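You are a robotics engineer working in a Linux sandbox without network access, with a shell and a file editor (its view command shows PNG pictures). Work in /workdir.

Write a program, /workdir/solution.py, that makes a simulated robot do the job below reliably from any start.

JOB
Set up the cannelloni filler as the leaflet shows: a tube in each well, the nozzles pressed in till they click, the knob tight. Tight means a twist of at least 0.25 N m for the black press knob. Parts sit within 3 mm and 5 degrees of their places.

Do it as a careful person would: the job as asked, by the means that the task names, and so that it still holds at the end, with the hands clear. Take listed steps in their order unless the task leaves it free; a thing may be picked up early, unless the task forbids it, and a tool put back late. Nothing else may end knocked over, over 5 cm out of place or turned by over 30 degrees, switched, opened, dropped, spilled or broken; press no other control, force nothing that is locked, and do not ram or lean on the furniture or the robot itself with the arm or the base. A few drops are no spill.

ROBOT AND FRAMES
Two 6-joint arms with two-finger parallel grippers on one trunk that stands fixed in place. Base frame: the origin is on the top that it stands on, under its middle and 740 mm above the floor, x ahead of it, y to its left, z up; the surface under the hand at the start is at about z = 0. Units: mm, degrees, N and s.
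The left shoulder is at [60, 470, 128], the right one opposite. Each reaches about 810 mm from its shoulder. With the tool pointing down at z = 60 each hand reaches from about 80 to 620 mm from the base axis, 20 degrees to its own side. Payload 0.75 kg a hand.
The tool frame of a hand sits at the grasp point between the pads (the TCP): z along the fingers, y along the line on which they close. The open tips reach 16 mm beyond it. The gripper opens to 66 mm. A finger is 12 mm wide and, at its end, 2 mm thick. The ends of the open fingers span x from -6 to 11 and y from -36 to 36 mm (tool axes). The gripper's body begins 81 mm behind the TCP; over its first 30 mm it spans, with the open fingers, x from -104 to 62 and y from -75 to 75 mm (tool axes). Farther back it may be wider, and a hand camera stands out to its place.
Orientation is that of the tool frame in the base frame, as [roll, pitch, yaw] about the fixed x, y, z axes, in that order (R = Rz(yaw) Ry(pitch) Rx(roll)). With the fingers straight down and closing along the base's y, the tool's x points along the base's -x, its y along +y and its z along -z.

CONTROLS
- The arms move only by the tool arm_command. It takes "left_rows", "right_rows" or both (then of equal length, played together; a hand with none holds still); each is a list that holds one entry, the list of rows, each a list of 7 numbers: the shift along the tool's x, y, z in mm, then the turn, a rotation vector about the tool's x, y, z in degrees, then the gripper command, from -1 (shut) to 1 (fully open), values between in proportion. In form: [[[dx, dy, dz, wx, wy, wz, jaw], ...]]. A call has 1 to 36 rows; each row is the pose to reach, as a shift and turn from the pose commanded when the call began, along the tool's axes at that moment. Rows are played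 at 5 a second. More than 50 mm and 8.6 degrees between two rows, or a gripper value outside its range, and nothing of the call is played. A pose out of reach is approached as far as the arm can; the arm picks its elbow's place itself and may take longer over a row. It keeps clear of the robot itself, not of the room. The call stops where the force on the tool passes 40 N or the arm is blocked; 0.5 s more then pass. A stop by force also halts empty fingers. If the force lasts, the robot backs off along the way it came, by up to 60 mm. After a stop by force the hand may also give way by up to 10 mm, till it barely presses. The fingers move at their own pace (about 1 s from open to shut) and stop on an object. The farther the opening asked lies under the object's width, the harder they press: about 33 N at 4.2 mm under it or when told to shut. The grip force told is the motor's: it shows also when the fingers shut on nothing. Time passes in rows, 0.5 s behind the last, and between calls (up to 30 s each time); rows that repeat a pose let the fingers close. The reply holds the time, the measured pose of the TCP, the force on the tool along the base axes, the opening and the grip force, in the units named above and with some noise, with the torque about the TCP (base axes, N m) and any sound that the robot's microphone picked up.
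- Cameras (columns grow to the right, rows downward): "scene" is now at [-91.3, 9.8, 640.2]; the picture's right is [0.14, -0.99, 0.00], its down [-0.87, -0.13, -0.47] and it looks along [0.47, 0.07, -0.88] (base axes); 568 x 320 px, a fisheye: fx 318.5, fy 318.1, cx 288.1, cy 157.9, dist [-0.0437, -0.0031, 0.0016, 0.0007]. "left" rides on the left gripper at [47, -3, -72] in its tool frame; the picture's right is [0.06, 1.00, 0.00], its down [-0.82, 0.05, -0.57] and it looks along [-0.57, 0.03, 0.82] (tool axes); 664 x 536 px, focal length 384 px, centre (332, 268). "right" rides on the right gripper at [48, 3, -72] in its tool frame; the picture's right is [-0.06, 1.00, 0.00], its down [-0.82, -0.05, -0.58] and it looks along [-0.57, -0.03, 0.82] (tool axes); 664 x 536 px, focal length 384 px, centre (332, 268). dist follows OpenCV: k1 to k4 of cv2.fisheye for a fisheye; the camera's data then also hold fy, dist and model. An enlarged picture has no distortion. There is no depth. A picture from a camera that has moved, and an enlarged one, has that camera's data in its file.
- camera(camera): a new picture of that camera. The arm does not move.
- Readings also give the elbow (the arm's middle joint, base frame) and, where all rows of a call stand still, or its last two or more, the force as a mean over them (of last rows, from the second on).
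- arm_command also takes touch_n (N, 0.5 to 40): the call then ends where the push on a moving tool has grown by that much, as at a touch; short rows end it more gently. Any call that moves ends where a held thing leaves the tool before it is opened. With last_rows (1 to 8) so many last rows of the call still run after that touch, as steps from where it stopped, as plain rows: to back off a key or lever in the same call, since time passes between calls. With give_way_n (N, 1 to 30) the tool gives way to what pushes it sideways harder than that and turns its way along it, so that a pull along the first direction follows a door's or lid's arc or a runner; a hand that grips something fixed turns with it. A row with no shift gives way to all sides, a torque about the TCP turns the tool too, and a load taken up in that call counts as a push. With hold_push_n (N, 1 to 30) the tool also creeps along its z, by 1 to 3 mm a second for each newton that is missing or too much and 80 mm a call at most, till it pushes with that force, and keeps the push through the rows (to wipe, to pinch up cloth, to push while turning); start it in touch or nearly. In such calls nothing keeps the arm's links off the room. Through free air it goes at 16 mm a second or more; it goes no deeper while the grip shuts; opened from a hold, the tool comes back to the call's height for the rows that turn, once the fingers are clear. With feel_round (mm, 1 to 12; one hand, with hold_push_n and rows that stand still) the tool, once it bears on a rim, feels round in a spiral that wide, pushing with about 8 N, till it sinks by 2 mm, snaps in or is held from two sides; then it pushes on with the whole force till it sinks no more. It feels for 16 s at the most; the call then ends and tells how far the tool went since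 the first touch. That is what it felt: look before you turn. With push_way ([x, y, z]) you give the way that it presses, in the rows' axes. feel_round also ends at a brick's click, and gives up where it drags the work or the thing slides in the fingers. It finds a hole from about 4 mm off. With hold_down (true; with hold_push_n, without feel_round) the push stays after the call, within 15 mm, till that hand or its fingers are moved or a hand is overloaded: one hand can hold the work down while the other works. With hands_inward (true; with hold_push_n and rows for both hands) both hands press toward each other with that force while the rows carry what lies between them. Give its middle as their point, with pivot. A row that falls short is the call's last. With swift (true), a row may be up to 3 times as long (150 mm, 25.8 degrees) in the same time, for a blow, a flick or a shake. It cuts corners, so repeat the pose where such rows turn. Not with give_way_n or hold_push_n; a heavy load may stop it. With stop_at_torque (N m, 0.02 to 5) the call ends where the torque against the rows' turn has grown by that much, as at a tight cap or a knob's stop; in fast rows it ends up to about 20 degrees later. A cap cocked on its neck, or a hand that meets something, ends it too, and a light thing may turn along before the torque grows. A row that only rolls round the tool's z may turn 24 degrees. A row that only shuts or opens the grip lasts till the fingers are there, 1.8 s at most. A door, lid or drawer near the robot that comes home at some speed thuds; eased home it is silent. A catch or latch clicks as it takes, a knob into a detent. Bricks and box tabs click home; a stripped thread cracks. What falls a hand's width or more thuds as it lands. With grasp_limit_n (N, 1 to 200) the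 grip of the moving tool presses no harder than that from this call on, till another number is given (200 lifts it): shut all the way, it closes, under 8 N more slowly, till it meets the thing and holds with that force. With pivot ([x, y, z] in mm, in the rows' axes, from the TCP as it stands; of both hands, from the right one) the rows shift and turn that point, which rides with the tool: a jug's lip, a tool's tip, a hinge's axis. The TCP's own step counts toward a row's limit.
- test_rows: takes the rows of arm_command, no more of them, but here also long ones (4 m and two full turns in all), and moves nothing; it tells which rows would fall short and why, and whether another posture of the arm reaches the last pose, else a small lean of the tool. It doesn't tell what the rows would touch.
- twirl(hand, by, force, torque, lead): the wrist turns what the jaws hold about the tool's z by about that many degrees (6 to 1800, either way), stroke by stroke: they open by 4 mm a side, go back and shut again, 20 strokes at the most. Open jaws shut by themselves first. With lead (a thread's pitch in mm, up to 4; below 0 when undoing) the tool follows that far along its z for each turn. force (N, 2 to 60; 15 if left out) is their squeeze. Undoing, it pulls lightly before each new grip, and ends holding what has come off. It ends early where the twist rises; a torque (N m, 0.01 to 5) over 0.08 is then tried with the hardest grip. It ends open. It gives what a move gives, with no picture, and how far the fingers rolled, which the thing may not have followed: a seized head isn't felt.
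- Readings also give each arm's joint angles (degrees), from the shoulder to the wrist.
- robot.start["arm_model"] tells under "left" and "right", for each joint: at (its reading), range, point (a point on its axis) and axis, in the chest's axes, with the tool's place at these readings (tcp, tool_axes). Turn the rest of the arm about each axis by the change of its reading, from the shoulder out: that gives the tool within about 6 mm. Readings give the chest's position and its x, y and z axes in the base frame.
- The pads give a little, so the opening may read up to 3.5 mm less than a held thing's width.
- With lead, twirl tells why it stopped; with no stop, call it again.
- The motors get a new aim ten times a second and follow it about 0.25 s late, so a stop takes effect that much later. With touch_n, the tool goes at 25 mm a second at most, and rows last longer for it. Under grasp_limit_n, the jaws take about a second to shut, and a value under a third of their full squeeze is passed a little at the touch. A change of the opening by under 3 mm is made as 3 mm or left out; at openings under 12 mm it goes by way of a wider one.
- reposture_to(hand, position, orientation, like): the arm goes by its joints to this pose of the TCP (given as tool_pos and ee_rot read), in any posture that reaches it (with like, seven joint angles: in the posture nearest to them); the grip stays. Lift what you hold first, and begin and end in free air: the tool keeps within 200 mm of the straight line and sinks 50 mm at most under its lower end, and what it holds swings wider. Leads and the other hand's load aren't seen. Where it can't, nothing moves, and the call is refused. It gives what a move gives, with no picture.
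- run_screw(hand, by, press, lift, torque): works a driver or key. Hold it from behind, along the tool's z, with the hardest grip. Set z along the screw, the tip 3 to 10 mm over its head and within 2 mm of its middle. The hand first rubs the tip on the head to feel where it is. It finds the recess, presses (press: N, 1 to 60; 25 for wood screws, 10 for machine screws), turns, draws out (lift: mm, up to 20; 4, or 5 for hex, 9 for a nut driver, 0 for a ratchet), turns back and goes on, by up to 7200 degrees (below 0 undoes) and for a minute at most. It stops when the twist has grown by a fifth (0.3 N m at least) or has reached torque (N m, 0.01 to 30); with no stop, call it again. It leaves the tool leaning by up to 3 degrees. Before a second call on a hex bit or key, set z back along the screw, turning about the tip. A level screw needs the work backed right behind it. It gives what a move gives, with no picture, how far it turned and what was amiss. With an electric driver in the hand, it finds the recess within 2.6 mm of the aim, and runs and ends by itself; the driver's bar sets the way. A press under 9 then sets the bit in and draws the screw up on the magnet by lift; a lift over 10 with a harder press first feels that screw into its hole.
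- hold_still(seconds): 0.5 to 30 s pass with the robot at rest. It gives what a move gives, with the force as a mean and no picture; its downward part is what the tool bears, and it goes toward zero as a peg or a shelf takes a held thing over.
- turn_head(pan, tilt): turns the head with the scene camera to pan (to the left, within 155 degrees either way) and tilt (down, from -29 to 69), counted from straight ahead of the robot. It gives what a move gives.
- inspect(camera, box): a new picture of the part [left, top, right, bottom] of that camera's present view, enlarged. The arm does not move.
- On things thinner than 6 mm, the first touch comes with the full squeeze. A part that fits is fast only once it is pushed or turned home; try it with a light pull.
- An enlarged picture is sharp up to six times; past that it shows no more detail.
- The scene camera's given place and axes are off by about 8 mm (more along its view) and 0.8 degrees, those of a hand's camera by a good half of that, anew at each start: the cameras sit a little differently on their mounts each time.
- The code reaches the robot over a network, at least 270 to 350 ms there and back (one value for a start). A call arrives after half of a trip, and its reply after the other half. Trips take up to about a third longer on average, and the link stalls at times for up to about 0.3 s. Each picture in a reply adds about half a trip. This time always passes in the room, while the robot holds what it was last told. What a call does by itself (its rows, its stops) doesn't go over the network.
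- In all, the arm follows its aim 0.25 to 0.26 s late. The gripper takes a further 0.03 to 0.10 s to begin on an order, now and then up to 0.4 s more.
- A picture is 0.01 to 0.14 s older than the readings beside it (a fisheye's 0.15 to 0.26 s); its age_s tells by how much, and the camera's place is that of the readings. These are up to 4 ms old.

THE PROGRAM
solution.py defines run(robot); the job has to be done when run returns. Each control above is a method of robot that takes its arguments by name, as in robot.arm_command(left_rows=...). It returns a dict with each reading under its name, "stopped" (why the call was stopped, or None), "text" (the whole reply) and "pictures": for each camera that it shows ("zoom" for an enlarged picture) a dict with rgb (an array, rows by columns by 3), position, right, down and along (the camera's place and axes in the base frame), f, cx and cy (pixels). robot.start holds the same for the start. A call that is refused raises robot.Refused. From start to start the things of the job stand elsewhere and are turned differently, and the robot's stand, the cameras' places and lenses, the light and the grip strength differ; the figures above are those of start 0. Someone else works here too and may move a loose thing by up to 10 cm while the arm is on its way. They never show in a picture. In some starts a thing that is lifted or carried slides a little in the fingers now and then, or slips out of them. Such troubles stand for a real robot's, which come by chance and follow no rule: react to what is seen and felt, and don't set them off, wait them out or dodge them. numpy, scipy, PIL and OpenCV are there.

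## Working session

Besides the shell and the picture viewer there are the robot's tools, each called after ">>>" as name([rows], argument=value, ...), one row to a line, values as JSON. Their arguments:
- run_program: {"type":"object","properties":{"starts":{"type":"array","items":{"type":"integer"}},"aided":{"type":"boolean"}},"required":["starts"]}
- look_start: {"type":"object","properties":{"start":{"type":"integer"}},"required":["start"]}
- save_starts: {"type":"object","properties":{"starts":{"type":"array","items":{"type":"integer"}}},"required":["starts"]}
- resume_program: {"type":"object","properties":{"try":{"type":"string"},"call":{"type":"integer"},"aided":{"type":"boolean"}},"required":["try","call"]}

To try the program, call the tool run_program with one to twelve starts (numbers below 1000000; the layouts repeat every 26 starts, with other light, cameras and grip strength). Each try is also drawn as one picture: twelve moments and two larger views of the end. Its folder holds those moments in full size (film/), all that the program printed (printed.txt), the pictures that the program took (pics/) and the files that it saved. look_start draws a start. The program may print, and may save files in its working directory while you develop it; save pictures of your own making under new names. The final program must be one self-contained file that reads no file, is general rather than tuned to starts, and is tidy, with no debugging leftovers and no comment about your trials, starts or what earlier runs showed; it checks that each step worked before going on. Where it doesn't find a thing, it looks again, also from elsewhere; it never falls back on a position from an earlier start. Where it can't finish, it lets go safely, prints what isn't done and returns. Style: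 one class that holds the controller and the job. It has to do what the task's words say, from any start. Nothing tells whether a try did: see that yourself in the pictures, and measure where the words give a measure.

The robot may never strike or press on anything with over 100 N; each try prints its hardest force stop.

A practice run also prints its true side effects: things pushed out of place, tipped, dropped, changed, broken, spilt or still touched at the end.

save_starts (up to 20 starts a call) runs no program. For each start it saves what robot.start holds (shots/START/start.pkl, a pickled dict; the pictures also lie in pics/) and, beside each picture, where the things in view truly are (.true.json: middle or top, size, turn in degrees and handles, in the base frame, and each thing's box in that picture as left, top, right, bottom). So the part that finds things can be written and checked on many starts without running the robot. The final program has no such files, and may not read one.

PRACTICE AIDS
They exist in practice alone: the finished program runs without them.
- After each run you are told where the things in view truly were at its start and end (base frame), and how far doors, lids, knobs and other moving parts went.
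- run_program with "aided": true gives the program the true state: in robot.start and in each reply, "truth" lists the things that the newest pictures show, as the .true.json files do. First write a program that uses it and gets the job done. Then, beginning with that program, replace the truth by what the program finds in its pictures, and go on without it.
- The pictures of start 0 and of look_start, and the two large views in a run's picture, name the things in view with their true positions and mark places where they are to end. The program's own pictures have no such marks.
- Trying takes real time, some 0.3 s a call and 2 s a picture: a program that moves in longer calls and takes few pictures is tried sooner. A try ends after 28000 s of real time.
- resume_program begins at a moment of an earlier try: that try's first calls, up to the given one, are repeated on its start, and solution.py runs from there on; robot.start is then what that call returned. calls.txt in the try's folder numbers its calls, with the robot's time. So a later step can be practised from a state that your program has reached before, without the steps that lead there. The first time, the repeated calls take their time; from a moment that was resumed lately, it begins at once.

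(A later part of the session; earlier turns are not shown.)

View /workdir/v/k322.png

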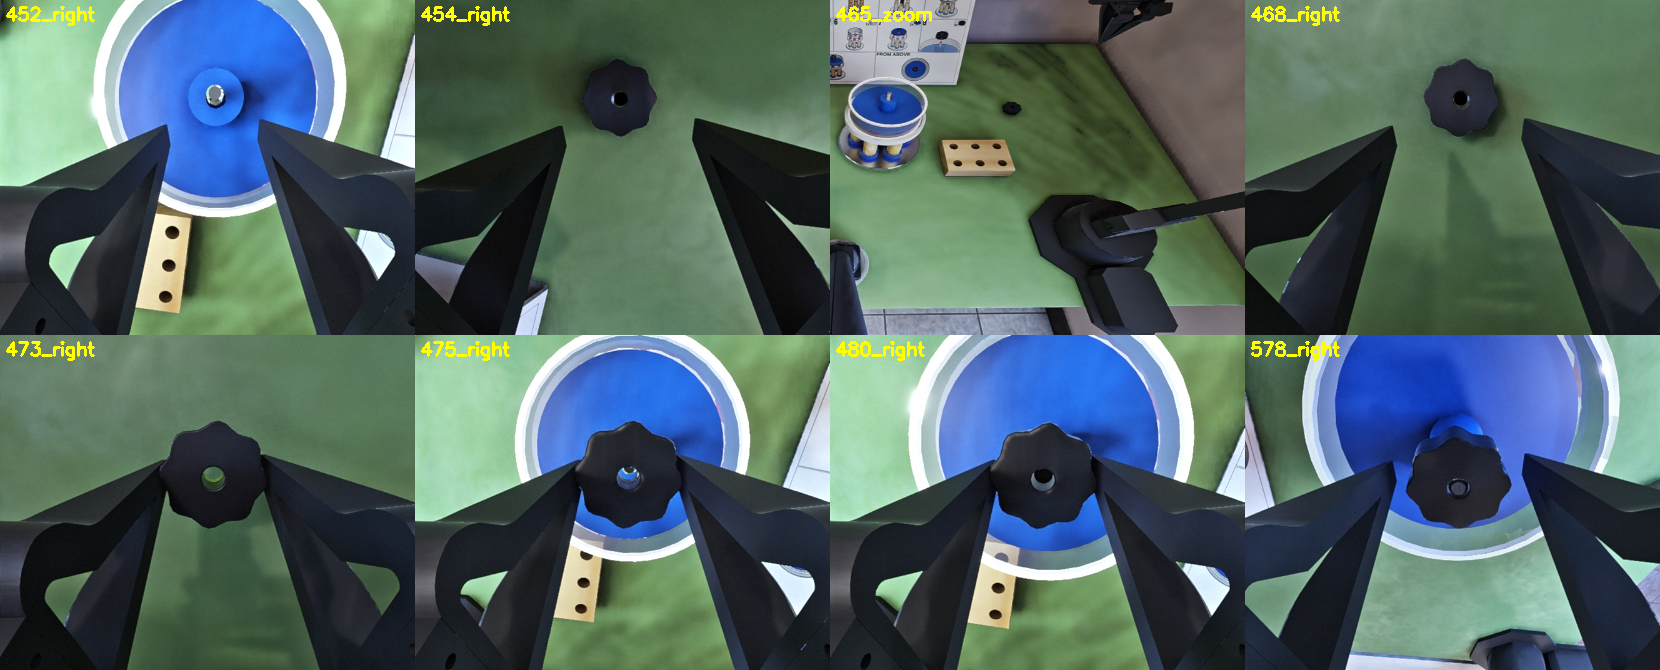

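View /workdir/v/ends081.png

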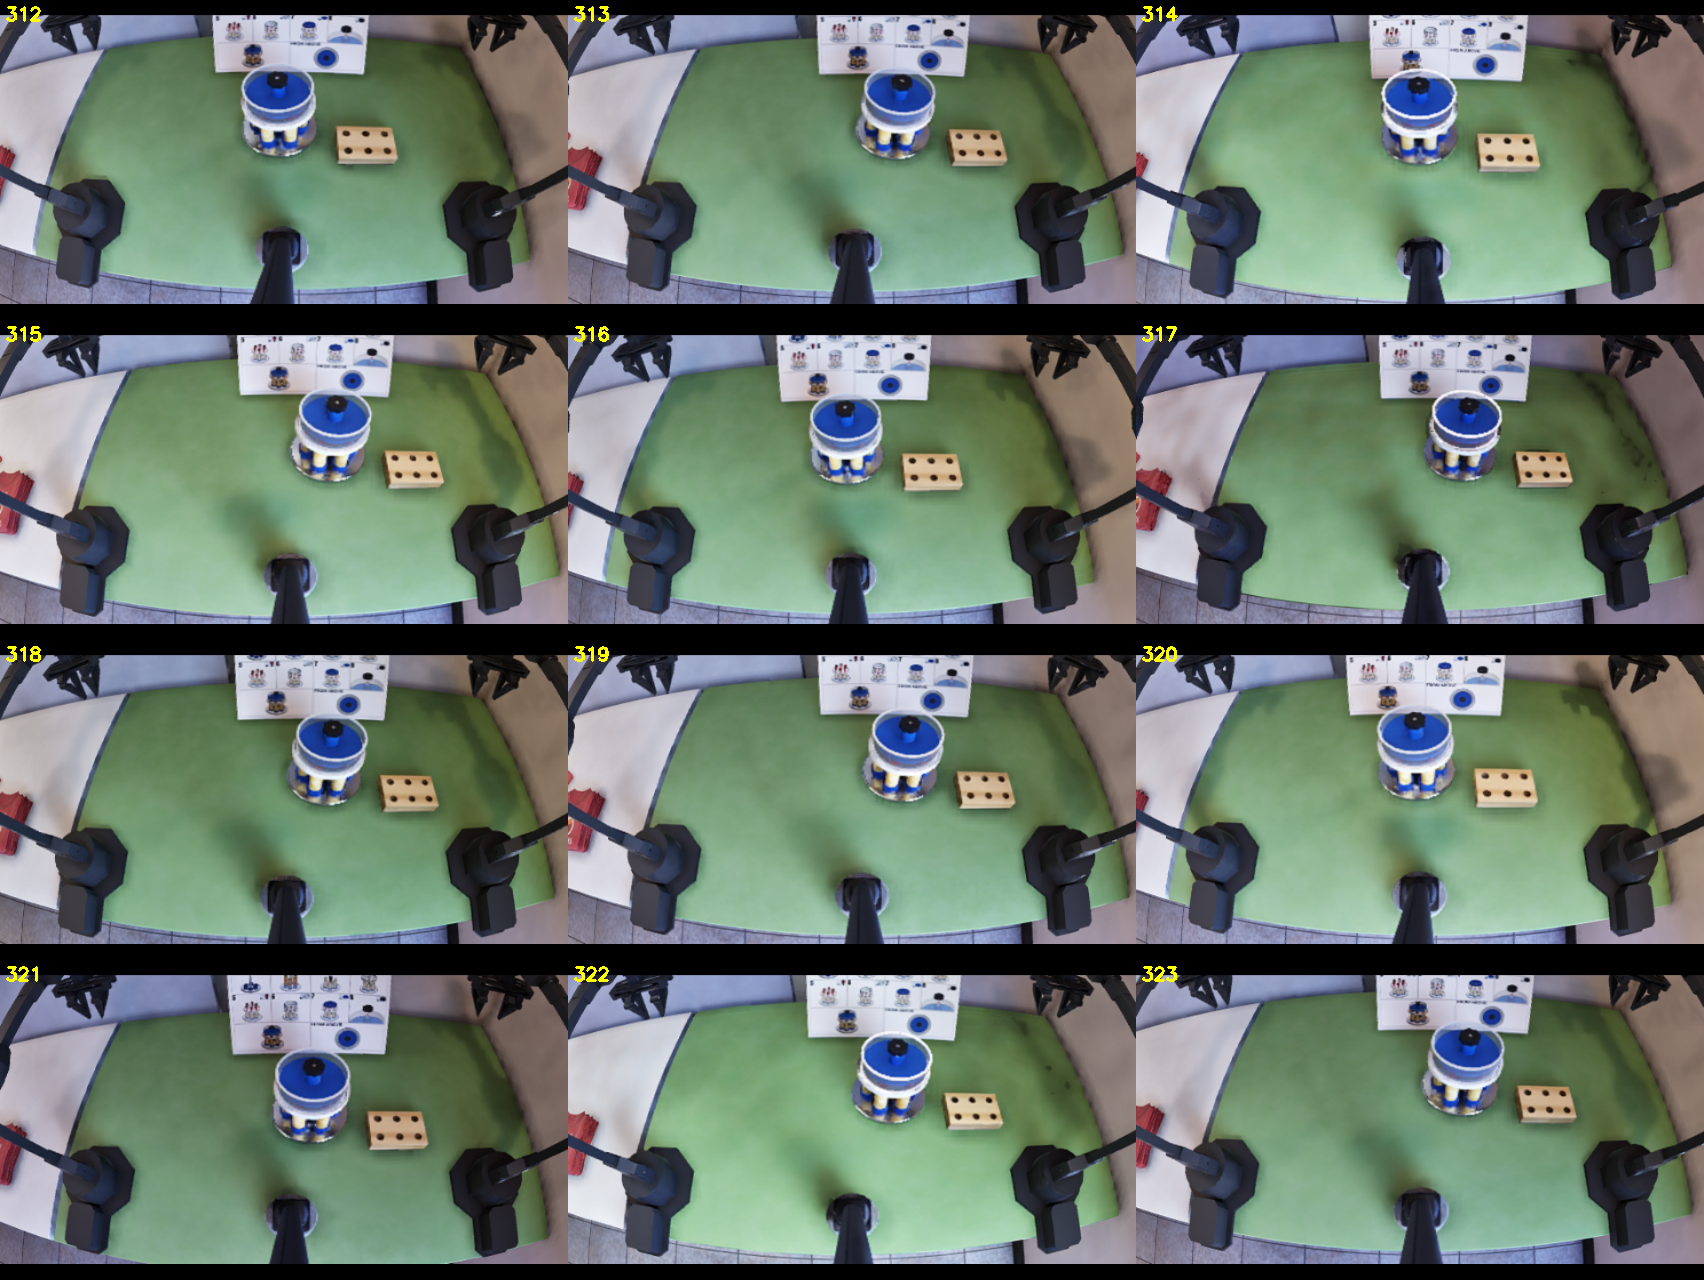

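>>> run_program(starts=[324,325,326,327,328,329,330,331,332,333,334,335])

```text
start 324: the program ran to its end; ended at 1339 s after 603 calls; force stops 0; side effects: none; picture: runs/082_start324/film.png
truly, at the start (base frame, mm): cannelloni tube middle [175.0, 151.0, 45.0], turned 114.0 degrees; cannelloni tube middle [269.0, 71.0, 45.0], turned -174.0 degrees; cannelloni tube middle [244.0, 225.0, 45.0], turned -79.0 degrees; cannelloni tube middle [118.0, 355.0, 45.0], turned 170.0 degrees; cannelloni tube middle [104.0, 39.0, 45.0], turned -144.0 degrees; cannelloni tube middle [328.0, 135.0, 45.0], turned -163.0 degrees; black spacer sleeve middle [312.0, 240.0, 48.0], turned -135.0 degrees; white nozzle disc middle [482.0, 258.0, 15.0], turned 9.0 degrees; clear barrel middle [250.0, -526.0, 28.0], turned -63.0 degrees; blue piston middle [405.0, -292.0, 20.0], turned -90.0 degrees; red nozzle middle [102.0, -167.0, 10.0], turned -60.0 degrees; red nozzle middle [204.0, 35.0, 10.0], turned 111.0 degrees; red nozzle middle [56.0, -333.0, 10.0], turned -168.0 degrees; red nozzle middle [189.0, -326.0, 10.0], turned 96.0 degrees; red nozzle middle [114.0, -280.0, 10.0], turned -168.0 degrees; red nozzle middle [84.0, -107.0, 10.0], turned 7.0 degrees
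truly, at the end (base frame, mm): cannelloni tube middle [274.0, -41.0, 59.0], turned 154.0 degrees; cannelloni tube middle [231.0, -67.0, 59.0], turned 15.0 degrees; cannelloni tube middle [231.0, -115.0, 59.0], turned -79.0 degrees; white nozzle disc middle [275.0, -90.0, 125.0], turned -87.0 degrees; clear barrel middle [274.0, -91.0, 145.0], turned -155.0 degrees; blue piston middle [274.0, -90.0, 160.0], turned -92.0 degrees; red nozzle middle [272.0, -40.0, 111.0], turned 34.0 degrees; red nozzle middle [319.0, -113.0, 111.0], turned -9.0 degrees; red nozzle middle [233.0, -117.0, 111.0], turned -127.0 degrees; red nozzle middle [317.0, -63.0, 111.0], turned 104.0 degrees; red nozzle middle [277.0, -140.0, 111.0], turned -78.0 degrees; red nozzle middle [230.0, -67.0, 111.0], turned 140.0 degrees; black press knob middle [275.0, -90.0, 189.0], turned -71.0 degrees; nozzle block middle [261.0, -290.0, 17.0], turned -94.0 degrees; leaflet middle [584.0, -91.0, 133.0], turned -90.0 degrees; filler foot middle [275.0, -90.0, 99.0], turned -90.0 degrees
Setback: the barrel is not where it was.
The filler is set up.

start 325: the program ran to its end; ended at 1259 s after 548 calls; force stops 0; side effects: none; picture: runs/082_start325/film.png
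truly, at the start (base frame, mm): cannelloni tube middle [314.0, 340.0, 45.0], turned -168.0 degrees; cannelloni tube middle [144.0, 81.0, 45.0], turned -29.0 degrees; cannelloni tube middle [116.0, 273.0, 45.0], turned 80.0 degrees; cannelloni tube middle [109.0, 17.0, 45.0], turned -93.0 degrees; cannelloni tube middle [437.0, 387.0, 45.0], turned -78.0 degrees; cannelloni tube middle [74.0, 322.0, 45.0], turned -88.0 degrees; black spacer sleeve middle [335.0, 209.0, 48.0], turned -102.0 degrees; white nozzle disc middle [445.0, 245.0, 15.0], turned -90.0 degrees; clear barrel middle [302.0, -385.0, 28.0], turned -91.0 degrees; blue piston middle [435.0, -215.0, 20.0], turned -88.0 degrees; red nozzle middle [252.0, 136.0, 10.0], turned 12.0 degrees; red nozzle middle [120.0, -165.0, 10.0], turned -158.0 degrees; red nozzle middle [175.0, -85.0, 10.0], turned -21.0 degrees; red nozzle middle [466.0, -64.0, 10.0], turned -146.0 degrees; red nozzle middle [425.0, -332.0, 10.0], turned 45.0 degrees; red nozzle middle [115.0, -286.0, 10.0], turned -99.0 degrees
truly, at the end (base frame, mm): cannelloni tube middle [282.0, -15.0, 59.0], turned -118.0 degrees; cannelloni tube middle [324.0, -39.0, 59.0], turned -157.0 degrees; cannelloni tube middle [283.0, 35.0, 59.0], turned 114.0 degrees; white nozzle disc middle [324.0, 10.0, 125.0], turned -90.0 degrees; clear barrel middle [324.0, 10.0, 145.0], turned 157.0 degrees; blue piston middle [326.0, 10.0, 160.0], turned -107.0 degrees; red nozzle middle [368.0, -15.0, 112.0], turned -47.0 degrees; red nozzle middle [324.0, 60.0, 111.0], turned 72.0 degrees; red nozzle middle [281.0, -15.0, 111.0], turned -168.0 degrees; red nozzle middle [281.0, 35.0, 111.0], turned 180.0 degrees; red nozzle middle [367.0, 35.0, 111.0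], turned 78.0 degrees; black press knob middle [325.0, 10.0, 189.0], turned -71.0 degrees; nozzle block middle [265.0, -190.0, 17.0], turned -90.0 degrees
The filler is set up.

start 326: the program ran to its end; ended at 1204 s after 537 calls; force stops 0; side effects: none; picture: runs/082_start326/film.png
truly, at the start (base frame, mm): cannelloni tube middle [268.0, 307.0, 45.0], turned 111.0 degrees; cannelloni tube middle [470.0, 155.0, 45.0], turned 54.0 degrees; cannelloni tube middle [121.0, 323.0, 45.0], turned -128.0 degrees; cannelloni tube middle [267.0, 366.0, 45.0], turned 97.0 degrees; cannelloni tube middle [141.0, 117.0, 45.0], turned -23.0 degrees; cannelloni tube middle [330.0, 337.0, 45.0], turned 103.0 degrees; black spacer sleeve middle [352.0, 405.0, 48.0], turned -169.0 degrees; white nozzle disc middle [482.0, 327.0, 15.0], turned 83.0 degrees; clear barrel middle [305.0, -439.0, 28.0], turned -88.0 degrees; blue piston middle [435.0, -170.0, 20.0], turned -88.0 degrees; red nozzle middle [87.0, -228.0, 10.0], turned -115.0 degrees; red nozzle middle [154.0, -128.0, 10.0], turned 33.0 degrees; red nozzle middle [339.0, -282.0, 10.0], turned -1.0 degrees; red nozzle middle [161.0, 1.0, 10.0], turned 103.0 degrees; red nozzle middle [223.0, -294.0, 10.0], turned -165.0 degrees; red nozzle middle [437.0, -454.0, 10.0], turned 174.0 degrees
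truly, at the end (base frame, mm): cannelloni tube middle [282.0, 35.0, 59.0], turned 63.0 degrees; cannelloni tube middle [282.0, -14.0, 59.0], turned -161.0 degrees; white nozzle disc middle [325.0, 10.0, 125.0], turned -90.0 degrees; clear barrel middle [325.0, 11.0, 145.0], turned 161.0 degrees; blue piston middle [325.0, 10.0, 160.0], turned 28.0 degrees; red nozzle middle [325.0, 60.0, 111.0], turned 78.0 degrees; red nozzle middle [282.0, -15.0, 111.0], turned -144.0 degrees; red nozzle middle [368.0, 35.0, 111.0], turned 48.0 degrees; red nozzle middle [325.0, -40.0, 111.0], turned -59.0 degrees; red nozzle middle [281.0, 35.0, 111.0], turned 162.0 degrees; red nozzle middle [368.0, -15.0, 111.0], turned -49.0 degrees; black press knob middle [325.0, 10.0, 189.0], turned 38.0 degrees; nozzle block middle [265.0, -190.0, 17.0], turned -90.0 degrees
The filler is set up.

start 327: the program ran to its end; ended at 1220 s after 539 calls; force stops 0; side effects: none; picture: runs/082_start327/film.png
truly, at the start (base frame, mm): cannelloni tube middle [289.0, 311.0, 45.0], turned -30.0 degrees; cannelloni tube middle [162.0, 207.0, 45.0], turned -174.0 degrees; cannelloni tube middle [171.0, 279.0, 45.0], turned -161.0 degrees; cannelloni tube middle [227.0, 231.0, 45.0], turned -113.0 degrees; cannelloni tube middle [239.0, 440.0, 45.0], turned 12.0 degrees; cannelloni tube middle [294.0, 185.0, 45.0], turned 23.0 degrees; black spacer sleeve middle [346.0, 421.0, 48.0], turned -89.0 degrees; white nozzle disc middle [445.0, 295.0, 15.0], turned -90.0 degrees; clear barrel middle [381.0, -361.0, 28.0], turned 95.0 degrees; blue piston middle [429.0, -152.0, 20.0], turned -9.0 degrees; red nozzle middle [272.0, -264.0, 10.0], turned -71.0 degrees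; red nozzle middle [151.0, 46.0, 10.0], turned 161.0 degrees; red nozzle middle [90.0, -105.0, 10.0], turned 52.0 degrees; red nozzle middle [97.0, -208.0, 10.0], turned 31.0 degrees; red nozzle middle [476.0, 50.0, 10.0], turned -133.0 degrees; red nozzle middle [162.0, -46.0, 10.0], turned -60.0 degrees
truly, at the end (base frame, mm): cannelloni tube middle [281.0, 85.0, 59.0], turned -25.0 degrees; cannelloni tube middle [282.0, 36.0, 59.0], turned -78.0 degrees; white nozzle disc middle [325.0, 60.0, 125.0], turned -89.0 degrees; clear barrel middle [325.0, 61.0, 145.0], turned 61.0 degrees; blue piston middle [325.0, 61.0, 160.0], turned 56.0 degrees; red nozzle middle [325.0, 10.0, 111.0], turned -77.0 degrees; red nozzle middle [368.0, 35.0, 111.0], turned -39.0 degrees; red nozzle middle [281.0, 85.0, 111.0], turned 141.0 degrees; red nozzle middle [368.0, 85.0, 111.0], turned 55.0 degrees; red nozzle middle [324.0, 110.0, 111.0], turned 65.0 degrees; black press knob middle [325.0, 60.0, 189.0], turned -5.0 degrees; nozzle block middle [265.0, -140.0, 17.0], turned -90.0 degrees
The filler is set up.

start 328: the program ran to its end; ended at 1323 s after 579 calls; force stops 0; side effects: none; picture: runs/082_start328/film.png
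truly, at the start (base frame, mm): cannelloni tube middle [147.0, 336.0, 45.0], turned -78.0 degrees; cannelloni tube middle [240.0, 145.0, 45.0], turned -54.0 degrees; cannelloni tube middle [488.0, -24.0, 45.0], turned 40.0 degrees; cannelloni tube middle [301.0, 154.0, 45.0], turned -20.0 degrees; cannelloni tube middle [290.0, 215.0, 45.0], turned 176.0 degrees; cannelloni tube middle [337.0, 460.0, 45.0], turned 174.0 degrees; black spacer sleeve middle [369.0, 161.0, 48.0], turned 125.0 degrees; white nozzle disc middle [524.0, 387.0, 15.0], turned 72.0 degrees; clear barrel middle [246.0, -433.0, 28.0], turned 84.0 degrees; blue piston middle [481.0, -374.0, 20.0], turned -177.0 degrees; red nozzle middle [345.0, -191.0, 10.0], turned 174.0 degrees; red nozzle middle [340.0, -123.0, 10.0], turned 57.0 degrees; red nozzle middle [357.0, -313.0, 10.0], turned 4.0 degrees; red nozzle middle [279.0, -300.0, 10.0], turned 11.0 degrees; red nozzle middle [226.0, -286.0, 10.0], turned 108.0 degrees; red nozzle middle [447.0, -197.0, 10.0], turned 178.0 degrees
truly, at the end (base frame, mm): cannelloni tube middle [281.0, 34.0, 59.0], turned 90.0 degrees; cannelloni tube middle [367.0, -15.0, 59.0], turned 120.0 degrees; cannelloni tube middle [281.0, -16.0, 59.0], turned 40.0 degrees; white nozzle disc middle [325.0, 10.0, 125.0], turned -89.0 degrees; clear barrel middle [325.0, 10.0, 145.0], turned -26.0 degrees; blue piston middle [325.0, 10.0, 160.0], turned -82.0 degrees; red nozzle middle [325.0, -40.0, 111.0], turned -80.0 degrees; red nozzle middle [368.0, 35.0, 111.0], turned 93.0 degrees; red nozzle middle [368.0, -15.0, 111.0], turned -43.0 degrees; red nozzle middle [324.0, 60.0, 111.0], turned 99.0 degrees; red nozzle middle [281.0, 34.0, 111.0], turned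 -89.0 degrees; red nozzle middle [282.0, -16.0, 111.0], turned -144.0 degrees; black press knob middle [325.0, 10.0, 189.0], turned -175.0 degrees; nozzle block middle [260.0, -191.0, 17.0], turned -87.0 degrees
The filler is set up.

start 329: the program ran to its end; ended at 1153 s after 518 calls; force stops 0; side effects: none; picture: runs/082_start329/film.png
truly, at the start (base frame, mm): cannelloni tube middle [184.0, -17.0, 45.0], turned 165.0 degrees; cannelloni tube middle [87.0, 327.0, 45.0], turned -115.0 degrees; cannelloni tube middle [453.0, 28.0, 45.0], turned -92.0 degrees; cannelloni tube middle [232.0, 371.0, 45.0], turned 175.0 degrees; cannelloni tube middle [262.0, 99.0, 45.0], turned 96.0 degrees; cannelloni tube middle [307.0, 351.0, 45.0], turned 73.0 degrees; black spacer sleeve middle [312.0, 204.0, 48.0], turned 149.0 degrees; white nozzle disc middle [433.0, 191.0, 15.0], turned -93.0 degrees; clear barrel middle [319.0, -448.0, 28.0], turned -90.0 degrees; blue piston middle [395.0, -245.0, 20.0], turned -87.0 degrees; red nozzle middle [426.0, -412.0, 10.0], turned 91.0 degrees; red nozzle middle [58.0, -259.0, 10.0], turned -130.0 degrees; red nozzle middle [475.0, -31.0, 10.0], turned -117.0 degrees; red nozzle middle [142.0, -185.0, 10.0], turned 107.0 degrees; red nozzle middle [530.0, -286.0, 10.0], turned 36.0 degrees; red nozzle middle [139.0, -267.0, 10.0], turned 24.0 degrees
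truly, at the end (base frame, mm): cannelloni tube middle [326.0, -89.0, 59.0], turned 138.0 degrees; cannelloni tube middle [281.0, -66.0, 59.0], turned 121.0 degrees; cannelloni tube middle [369.0, -64.0, 59.0], turned -34.0 degrees; cannelloni tube middle [327.0, 10.0, 59.0], turned -22.0 degrees; cannelloni tube middle [368.0, -15.0, 59.0], turned 137.0 degrees; cannelloni tube middle [283.0, -15.0, 59.0], turned 105.0 degrees; black spacer sleeve middle [325.0, -40.0, 62.0], turned -156.0 degrees; white nozzle disc middle [325.0, -40.0, 125.0], turned -90.0 degrees; clear barrel middle [326.0, -40.0, 145.0], turned 146.0 degrees; blue piston middle [325.0, -40.0, 160.0], turned -112.0 degrees; red nozzle middle [282.0, -15.0, 111.0], turned 165.0 degrees; red nozzle middle [282.0, -65.0, 111.0], turned 177.0 degrees; red nozzle middle [325.0, 10.0, 111.0], turned 64.0 degrees; red nozzle middle [325.0, -90.0, 111.0], turned -80.0 degrees; red nozzle middle [369.0, -65.0, 111.0], turned -45.0 degrees; red nozzle middle [369.0, -15.0, 111.0], turned 48.0 degrees
The filler is set up.

start 330: the program ran to its end; ended at 1127 s after 507 calls; force stops 0; side effects: none; picture: runs/082_start330/film.png
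truly, at the start (base frame, mm): cannelloni tube middle [144.0, 75.0, 45.0], turned 66.0 degrees; cannelloni tube middle [308.0, 171.0, 45.0], turned -110.0 degrees; cannelloni tube middle [204.0, 36.0, 45.0], turned 177.0 degrees; cannelloni tube middle [276.0, 342.0, 45.0], turned -132.0 degrees; cannelloni tube middle [195.0, 331.0, 45.0], turned 106.0 degrees; cannelloni tube middle [334.0, 416.0, 45.0], turned 19.0 degrees; black spacer sleeve middle [498.0, 54.0, 48.0], turned -23.0 degrees; white nozzle disc middle [439.0, 255.0, 15.0], turned -90.0 degrees; clear barrel middle [249.0, -479.0, 28.0], turned 35.0 degrees; blue piston middle [418.0, -220.0, 20.0], turned 180.0 degrees; red nozzle middle [490.0, -108.0, 10.0], turned 27.0 degrees; red nozzle middle [185.0, 173.0, 10.0], turned 135.0 degrees; red nozzle middle [589.0, -331.0, 10.0], turned -48.0 degrees; red nozzle middle [444.0, 126.0, 10.0], turned 88.0 degrees; red nozzle middle [155.0, -229.0, 10.0], turned -92.0 degrees; red nozzle middle [414.0, -365.0, 10.0], turned 13.0 degrees
truly, at the end (base frame, mm): cannelloni tube middle [280.0, -15.0, 59.0], turned 103.0 degrees; cannelloni tube middle [281.0, 36.0, 59.0], turned -101.0 degrees; white nozzle disc middle [325.0, 10.0, 125.0], turned -90.0 degrees; clear barrel middle [326.0, 11.0, 145.0], turned -78.0 degrees; blue piston middle [325.0, 10.0, 160.0], turned 162.0 degrees; red nozzle middle [325.0, -40.0, 111.0], turned -74.0 degrees; red nozzle middle [282.0, -14.0, 111.0], turned -134.0 degrees; red nozzle middle [326.0, 60.0, 111.0], turned 56.0 degrees; red nozzle middle [368.0, -15.0, 111.0], turned -45.0 degrees; black press knob middle [325.0, 10.0, 189.0], turned 138.0 degrees; nozzle block middle [265.0, -190.0, 17.0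], turned -90.0 degrees
The filler is set up.

start 331: the program ran to its end; ended at 1241 s after 566 calls; force stops 0; side effects: none; picture: runs/082_start331/film.png
truly, at the start (base frame, mm): cannelloni tube middle [188.0, 163.0, 45.0], turned -85.0 degrees; cannelloni tube middle [244.0, 427.0, 45.0], turned -85.0 degrees; cannelloni tube middle [181.0, -71.0, 45.0], turned -119.0 degrees; cannelloni tube middle [108.0, 290.0, 45.0], turned 138.0 degrees; cannelloni tube middle [359.0, 157.0, 45.0], turned 179.0 degrees; cannelloni tube middle [313.0, 264.0, 45.0], turned -137.0 degrees; black spacer sleeve middle [263.0, 169.0, 48.0], turned -138.0 degrees; white nozzle disc middle [435.0, 401.0, 15.0], turned -20.0 degrees; clear barrel middle [327.0, -449.0, 28.0], turned 178.0 degrees; blue piston middle [427.0, -223.0, 20.0], turned 168.0 degrees; red nozzle middle [98.0, -285.0, 10.0], turned -168.0 degrees; red nozzle middle [81.0, -118.0, 10.0], turned 10.0 degrees; red nozzle middle [528.0, -370.0, 10.0], turned -25.0 degrees; red nozzle middle [475.0, -35.0, 10.0], turned 154.0 degrees; red nozzle middle [160.0, -206.0, 10.0], turned 117.0 degrees; red nozzle middle [446.0, -373.0, 10.0], turned 162.0 degrees
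truly, at the end (base frame, mm): cannelloni tube middle [326.0, -40.0, 59.0], turned -155.0 degrees; cannelloni tube middle [283.0, -16.0, 59.0], turned 86.0 degrees; cannelloni tube middle [281.0, 36.0, 59.0], turned -35.0 degrees; white nozzle disc middle [325.0, 10.0, 125.0], turned 150.0 degrees; clear barrel middle [326.0, 10.0, 145.0], turned 62.0 degrees; blue piston middle [325.0, 10.0, 160.0], turned -63.0 degrees; red nozzle middle [368.0, 35.0, 111.0], turned 78.0 degrees; red nozzle middle [324.0, -40.0, 111.0], turned -82.0 degrees; red nozzle middle [281.0, 35.0, 111.0], turned 120.0 degrees; red nozzle middle [281.0, -15.0, 111.0], turned -143.0 degrees; red nozzle middle [368.0, -15.0, 111.0], turned -44.0 degrees; black press knob middle [325.0, 10.0, 189.0], turned 72.0 degrees; nozzle block middle [265.0, -190.0, 17.0], turned -90.0 degrees
Setback: the barrel is not where it was.
The filler is set up.

start 332: the program ran to its end; ended at 1306 s after 598 calls; force stops 0; side effects: none; picture: runs/082_start332/film.png
truly, at the start (base frame, mm): cannelloni tube middle [251.0, 250.0, 45.0], turned 14.0 degrees; cannelloni tube middle [73.0, 307.0, 45.0], turned 75.0 degrees; cannelloni tube middle [145.0, 341.0, 45.0], turned -24.0 degrees; cannelloni tube middle [423.0, 88.0, 45.0], turned 27.0 degrees; cannelloni tube middle [322.0, 522.0, 45.0], turned 81.0 degrees; cannelloni tube middle [95.0, 223.0, 45.0], turned 148.0 degrees; black spacer sleeve middle [81.0, -31.0, 48.0], turned -123.0 degrees; white nozzle disc middle [395.0, 295.0, 15.0], turned -90.0 degrees; clear barrel middle [245.0, -369.0, 28.0], turned 62.0 degrees; blue piston middle [392.0, -152.0, 20.0], turned -87.0 degrees; red nozzle middle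 [421.0, 27.0, 10.0], turned 37.0 degrees; red nozzle middle [73.0, -149.0, 10.0], turned -76.0 degrees; red nozzle middle [289.0, -212.0, 10.0], turned 86.0 degrees; red nozzle middle [58.0, -228.0, 10.0], turned 97.0 degrees; red nozzle middle [78.0, 93.0, 10.0], turned -84.0 degrees; red nozzle middle [148.0, -163.0, 10.0], turned 77.0 degrees
truly, at the end (base frame, mm): cannelloni tube middle [276.0, 10.0, 59.0], turned -10.0 degrees; cannelloni tube middle [232.0, 86.0, 59.0], turned 142.0 degrees; cannelloni tube middle [233.0, 35.0, 59.0], turned -63.0 degrees; white nozzle disc middle [275.0, 60.0, 125.0], turned -90.0 degrees; clear barrel middle [275.0, 60.0, 145.0], turned -71.0 degrees; blue piston middle [275.0, 60.0, 160.0], turned -167.0 degrees; red nozzle middle [232.0, 35.0, 111.0], turned -124.0 degrees; black press knob middle [275.0, 60.0, 189.0], turned 10.0 degrees; nozzle block middle [215.0, -140.0, 17.0], turned -90.0 degrees
Setback: the tube is not in its place.
Setback: the knob is not where it was.
The filler is set up.

start 333: the program ran to its end; ended at 1211 s after 530 calls; force stops 0; side effects: none; picture: runs/082_start333/film.png
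truly, at the start (base frame, mm): cannelloni tube middle [330.0, 293.0, 45.0], turned 50.0 degrees; cannelloni tube middle [177.0, 40.0, 45.0], turned 125.0 degrees; cannelloni tube middle [108.0, 75.0, 45.0], turned 131.0 degrees; cannelloni tube middle [208.0, 263.0, 45.0], turned 74.0 degrees; cannelloni tube middle [483.0, 246.0, 45.0], turned -43.0 degrees; cannelloni tube middle [98.0, -87.0, 45.0], turned 107.0 degrees; black spacer sleeve middle [277.0, 81.0, 48.0], turned 17.0 degrees; white nozzle disc middle [433.0, 117.0, 15.0], turned -91.0 degrees; clear barrel middle [254.0, -532.0, 28.0], turned -175.0 degrees; blue piston middle [445.0, -305.0, 20.0], turned -90.0 degrees; red nozzle middle [179.0, -37.0, 10.0], turned -63.0 degrees; red nozzle middle [600.0, -519.0, 10.0], turned 42.0 degrees; red nozzle middle [129.0, -173.0, 10.0], turned 141.0 degrees; red nozzle middle [347.0, -319.0, 10.0], turned 33.0 degrees; red nozzle middle [233.0, -420.0, 10.0], turned -1.0 degrees; red nozzle middle [453.0, -150.0, 10.0], turned 159.0 degrees
truly, at the end (base frame, mm): cannelloni tube middle [326.0, -139.0, 59.0], turned 102.0 degrees; cannelloni tube middle [281.0, -64.0, 59.0], turned 134.0 degrees; cannelloni tube middle [282.0, -114.0, 59.0], turned 5.0 degrees; cannelloni tube middle [370.0, -114.0, 59.0], turned 91.0 degrees; white nozzle disc middle [325.0, -90.0, 125.0], turned -150.0 degrees; clear barrel middle [325.0, -91.0, 145.0], turned 72.0 degrees; blue piston middle [325.0, -90.0, 160.0], turned -103.0 degrees; red nozzle middle [369.0, -65.0, 111.0], turned 153.0 degrees; red nozzle middle [368.0, -115.0, 111.0], turned -67.0 degrees; red nozzle middle [325.0, -140.0, 111.0], turned -79.0 degrees; red nozzle middle [282.0, -65.0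, 111.0], turned 133.0 degrees; red nozzle middle [325.0, -40.0, 111.0], turned 64.0 degrees; red nozzle middle [282.0, -115.0, 111.0], turned -150.0 degrees; black press knob middle [325.0, -90.0, 189.0], turned 50.0 degrees; nozzle block middle [265.0, -290.0, 17.0], turned -90.0 degrees; filler foot middle [325.0, -90.0, 99.0], turned -90.0 degrees
The filler is set up.

start 334: the program ran to its end; ended at 1324 s after 580 calls; force stops 0; side effects: none; picture: runs/082_start334/film.png
truly, at the start (base frame, mm): cannelloni tube middle [374.0, 138.0, 45.0], turned -104.0 degrees; cannelloni tube middle [201.0, 160.0, 45.0], turned -102.0 degrees; cannelloni tube middle [110.0, 60.0, 45.0], turned -97.0 degrees; cannelloni tube middle [326.0, 376.0, 45.0], turned 6.0 degrees; cannelloni tube middle [53.0, 200.0, 45.0], turned 155.0 degrees; cannelloni tube middle [143.0, 315.0, 45.0], turned -57.0 degrees; black spacer sleeve middle [195.0, -72.0, 48.0], turned -133.0 degrees; white nozzle disc middle [501.0, 364.0, 15.0], turned -87.0 degrees; clear barrel middle [305.0, -375.0, 28.0], turned -90.0 degrees; blue piston middle [435.0, -196.0, 20.0], turned -92.0 degrees; red nozzle middle [573.0, -263.0, 10.0], turned 144.0 degrees; red nozzle middle [472.0, 8.0, 10.0], turned -179.0 degrees; red nozzle middle [86.0, -293.0, 10.0], turned 112.0 degrees; red nozzle middle [139.0, -41.0, 10.0], turned -102.0 degrees; red nozzle middle [143.0, -293.0, 10.0], turned 98.0 degrees; red nozzle middle [497.0, -77.0, 10.0], turned 19.0 degrees
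truly, at the end (base frame, mm): cannelloni tube middle [367.0, -15.0, 59.0], turned -149.0 degrees; cannelloni tube middle [281.0, -15.0, 59.0], turned -113.0 degrees; cannelloni tube middle [326.0, -39.0, 59.0], turned 135.0 degrees; cannelloni tube middle [281.0, 35.0, 59.0], turned 113.0 degrees; black spacer sleeve middle [324.0, 10.0, 62.0], turned -154.0 degrees; white nozzle disc middle [324.0, 10.0, 125.0], turned 150.0 degrees; clear barrel middle [325.0, 11.0, 145.0], turned 156.0 degrees; blue piston middle [325.0, 11.0, 160.0], turned 33.0 degrees; red nozzle middle [281.0, 35.0, 111.0], turned 150.0 degrees; red nozzle middle [281.0, -15.0, 111.0], turned -129.0 degrees; red nozzle middle [368.0, -15.0, 111.0], turned -27.0 degrees; red nozzle middle [324.0, 60.0, 111.0], turned 77.0 degrees; red nozzle middle [368.0, 35.0, 111.0], turned 61.0 degrees; red nozzle middle [325.0, -40.0, 111.0], turned -69.0 degrees; black press knob middle [325.0, 10.0, 189.0], turned 153.0 degrees; nozzle block middle [265.0, -190.0, 17.0], turned -90.0 degrees
Setback: the disc is not where it was.
The filler is set up.

start 335: the program ran to its end; ended at 1223 s after 537 calls; force stops 0; side effects: none; picture: runs/082_start335/film.png
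truly, at the start (base frame, mm): cannelloni tube middle [407.0, 356.0, 45.0], turned -18.0 degrees; cannelloni tube middle [296.0, 405.0, 45.0], turned 123.0 degrees; cannelloni tube middle [155.0, 282.0, 45.0], turned 115.0 degrees; cannelloni tube middle [321.0, 323.0, 45.0], turned 109.0 degrees; cannelloni tube middle [221.0, 355.0, 45.0], turned -58.0 degrees; cannelloni tube middle [76.0, 239.0, 45.0], turned -152.0 degrees; black spacer sleeve middle [236.0, 262.0, 48.0], turned -87.0 degrees; white nozzle disc middle [445.0, 245.0, 15.0], turned -90.0 degrees; clear barrel middle [283.0, -459.0, 28.0], turned 165.0 degrees; blue piston middle [401.0, -187.0, 20.0], turned -83.0 degrees; red nozzle middle [199.0, 151.0, 10.0], turned 177.0 degrees; red nozzle middle [508.0, -358.0, 10.0], turned 84.0 degrees; red nozzle middle [316.0, -314.0, 10.0], turned -124.0 degrees; red nozzle middle [184.0, 1.0, 10.0], turned -37.0 degrees; red nozzle middle [453.0, -12.0, 10.0], turned -151.0 degrees; red nozzle middle [213.0, -310.0, 10.0], turned 12.0 degrees
truly, at the end (base frame, mm): cannelloni tube middle [281.0, -16.0, 59.0], turned -113.0 degrees; cannelloni tube middle [282.0, 36.0, 59.0], turned 117.0 degrees; white nozzle disc middle [325.0, 10.0, 125.0], turned -90.0 degrees; clear barrel middle [326.0, 11.0, 145.0], turned 56.0 degrees; blue piston middle [325.0, 10.0, 160.0], turned 42.0 degrees; red nozzle middle [325.0, -40.0, 111.0], turned -67.0 degrees; red nozzle middle [368.0, -15.0, 111.0], turned -52.0 degrees; red nozzle middle [368.0, 35.0, 111.0], turned 36.0 degrees; red nozzle middle [325.0, 60.0, 111.0], turned 92.0 degrees; red nozzle middle [282.0, -15.0, 111.0], turned -172.0 degrees; black press knob middle [325.0, 10.0, 189.0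], turned -79.0 degrees; nozzle block middle [265.0, -190.0, 17.0], turned -90.0 degrees
The filler is set up.
```

>>> run_program(starts=[336,337])

```text
start 336: the program ran to its end; ended at 1189 s after 552 calls; force stops 0; side effects: none; picture: runs/083_start336/film.png
truly, at the start (base frame, mm): cannelloni tube middle [143.0, 198.0, 45.0], turned -72.0 degrees; cannelloni tube middle [247.0, 330.0, 45.0], turned -15.0 degrees; cannelloni tube middle [248.0, 226.0, 45.0], turned -95.0 degrees; cannelloni tube middle [418.0, 179.0, 45.0], turned -152.0 degrees; cannelloni tube middle [267.0, 498.0, 45.0], turned 42.0 degrees; cannelloni tube middle [92.0, 119.0, 45.0], turned 74.0 degrees; black spacer sleeve middle [408.0, 41.0, 48.0], turned -62.0 degrees; white nozzle disc middle [368.0, 305.0, 15.0], turned -84.0 degrees; clear barrel middle [255.0, -325.0, 28.0], turned -90.0 degrees; blue piston middle [374.0, -162.0, 20.0], turned -94.0 degrees; red nozzle middle [100.0, -150.0, 10.0], turned -117.0 degrees; red nozzle middle [13.0, -267.0, 10.0], turned 78.0 degrees; red nozzle middle [28.0, -156.0, 10.0], turned 40.0 degrees; red nozzle middle [65.0, -247.0, 10.0], turned -156.0 degrees; red nozzle middle [369.0, -349.0, 10.0], turned -86.0 degrees; red nozzle middle [120.0, -60.0, 10.0], turned -53.0 degrees
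truly, at the end (base frame, mm): cannelloni tube middle [231.0, 34.0, 59.0], turned 68.0 degrees; cannelloni tube middle [232.0, 86.0, 59.0], turned 112.0 degrees; black spacer sleeve middle [275.0, 61.0, 62.0], turned -84.0 degrees; white nozzle disc middle [275.0, 60.0, 125.0], turned 91.0 degrees; clear barrel middle [276.0, 61.0, 145.0], turned 122.0 degrees; blue piston middle [275.0, 60.0, 160.0], turned -173.0 degrees; red nozzle middle [318.0, 86.0, 111.0], turned 24.0 degrees; red nozzle middle [232.0, 35.0, 111.0], turned -143.0 degrees; red nozzle middle [231.0, 85.0, 111.0], turned 147.0 degrees; red nozzle middle [274.0, 110.0, 111.0], turned 47.0 degrees; red nozzle middle [275.0, 10.0, 111.0], turned -84.0 degrees; red nozzle middle [318.0, 36.0, 111.0], turned -44.0 degrees; black press knob middle [275.0, 60.0, 189.0], turned 163.0 degrees; nozzle block middle [215.0, -140.0, 17.0], turned -90.0 degrees
The filler is set up.

start 337: the program ran to its end; ended at 1195 s after 513 calls; force stops 0; side effects: none; picture: runs/083_start337/film.png
truly, at the start (base frame, mm): cannelloni tube middle [504.0, 399.0, 45.0], turned -22.0 degrees; cannelloni tube middle [397.0, 445.0, 45.0], turned 10.0 degrees; cannelloni tube middle [417.0, 515.0, 45.0], turned -55.0 degrees; cannelloni tube middle [233.0, 286.0, 45.0], turned 29.0 degrees; cannelloni tube middle [156.0, 93.0, 45.0], turned -171.0 degrees; cannelloni tube middle [291.0, 267.0, 45.0], turned 36.0 degrees; black spacer sleeve middle [168.0, 340.0, 48.0], turned -96.0 degrees; white nozzle disc middle [440.0, 264.0, 15.0], turned -94.0 degrees; clear barrel middle [267.0, -462.0, 28.0], turned -75.0 degrees; blue piston middle [409.0, -251.0, 20.0], turned -82.0 degrees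; red nozzle middle [172.0, -5.0, 10.0], turned -163.0 degrees; red nozzle middle [153.0, -66.0, 10.0], turned 154.0 degrees; red nozzle middle [445.0, -449.0, 10.0], turned 41.0 degrees; red nozzle middle [213.0, 208.0, 10.0], turned -94.0 degrees; red nozzle middle [455.0, -124.0, 10.0], turned 17.0 degrees; red nozzle middle [85.0, -299.0, 10.0], turned -50.0 degrees
truly, at the end (base frame, mm): cannelloni tube middle [281.0, -16.0, 59.0], turned -162.0 degrees; cannelloni tube middle [281.0, 34.0, 59.0], turned 136.0 degrees; white nozzle disc middle [325.0, 10.0, 125.0], turned -90.0 degrees; clear barrel middle [325.0, 11.0, 145.0], turned -179.0 degrees; blue piston middle [325.0, 10.0, 160.0], turned -103.0 degrees; red nozzle middle [368.0, 35.0, 111.0], turned 34.0 degrees; red nozzle middle [282.0, -15.0, 111.0], turned -158.0 degrees; red nozzle middle [325.0, -40.0, 111.0], turned -75.0 degrees; red nozzle middle [368.0, -15.0, 111.0], turned -65.0 degrees; red nozzle middle [282.0, 35.0, 111.0], turned 154.0 degrees; black press knob middle [325.0, 10.0, 189.0], turned -136.0 degrees; nozzle block middle [265.0, -190.0, 17.0], turned -90.0 degrees
The filler is set up.
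```

```bash
cd /workdir && cmp solution.py dev/final_v4.py && echo same; ls runs/082_start324/pics | grep png | tail -45 | tr '\n' ' '; echo; ls runs/082_start332/pics | grep png | head -70 | tr '\n' ' '; python - <<'E'
import cv2,glob,numpy as np
ims=[]
for s in range(324,338):
    f=sorted(glob.glob('runs/08[23]_start%d/film/*.png'%s))[-1]
    im=cv2.imread(f); im=cv2.resize(im,(426,240)); cv2.putText(im,str(s),(5,20),0,.6,(0,255,255),2); ims.append(im)
ims+= [ims[0]*0]*2
cv2.imwrite('v/ends082.png',np.vstack([np.hstack(ims[i:i+4]) for i in range(0,16,4)]))
E
```

```text
same
383_left.png 401_left.png 405_right.png 411_right.png 413_right.png 422_left.png 429_left.png 431_left.png 443_left.png 448_right.png 455_right.png 459_right.png 465_right.png 472_right.png 475_right.png 488_right.png 491_right.png 494_zoom.png 495_zoom.png 496_zoom.png 498_right.png 504_right.png 506_right.png 514_right.png 515_right.png 519_right.png 521_right.png 526_right.png 528_right.png 537_right.png 541_right.png 543_right.png 548_right.png 550_right.png 555_right.png 558_right.png 561_right.png 573_right.png 583_right.png 594_right.png 605_right.png 615_right.png 627_right.png 637_right.png 652_right.png 
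000_left.png 000_right.png 000_scene.png 007_zoom.png 008_zoom.png 009_zoom.png 012_left.png 016_left.png 019_left.png 022_left.png 027_left.png 030_left.png 035_right.png 039_right.png 042_right.png 045_right.png 050_right.png 052_right.png 055_right.png 063_right.png 066_right.png 076_left.png 086_left.png 089_left.png 093_left.png 097_left.png 099_left.png 106_left.png 108_left.png 113_left.png 116_left.png 119_left.png 125_left.png 129_left.png 133_left.png 137_left.png 141_left.png 147_left.png 151_left.png 159_left.png 162_left.png 164_left.png 170_left.png 172_left.png 178_left.png 181_left.png 184_zoom.png 185_zoom.png 186_zoom.png 189_right.png 194_right.png 196_right.png 204_right.png 211_right.png 214_right.png 219_left.png 225_left.png 228_left.png 237_left.png 241_left.png 245_right.png 251_right.png 253_right.png 261_right.png 265_right.png 269_left.png 274_left.png 276_left.png 282_left.png 285_left.png 
```

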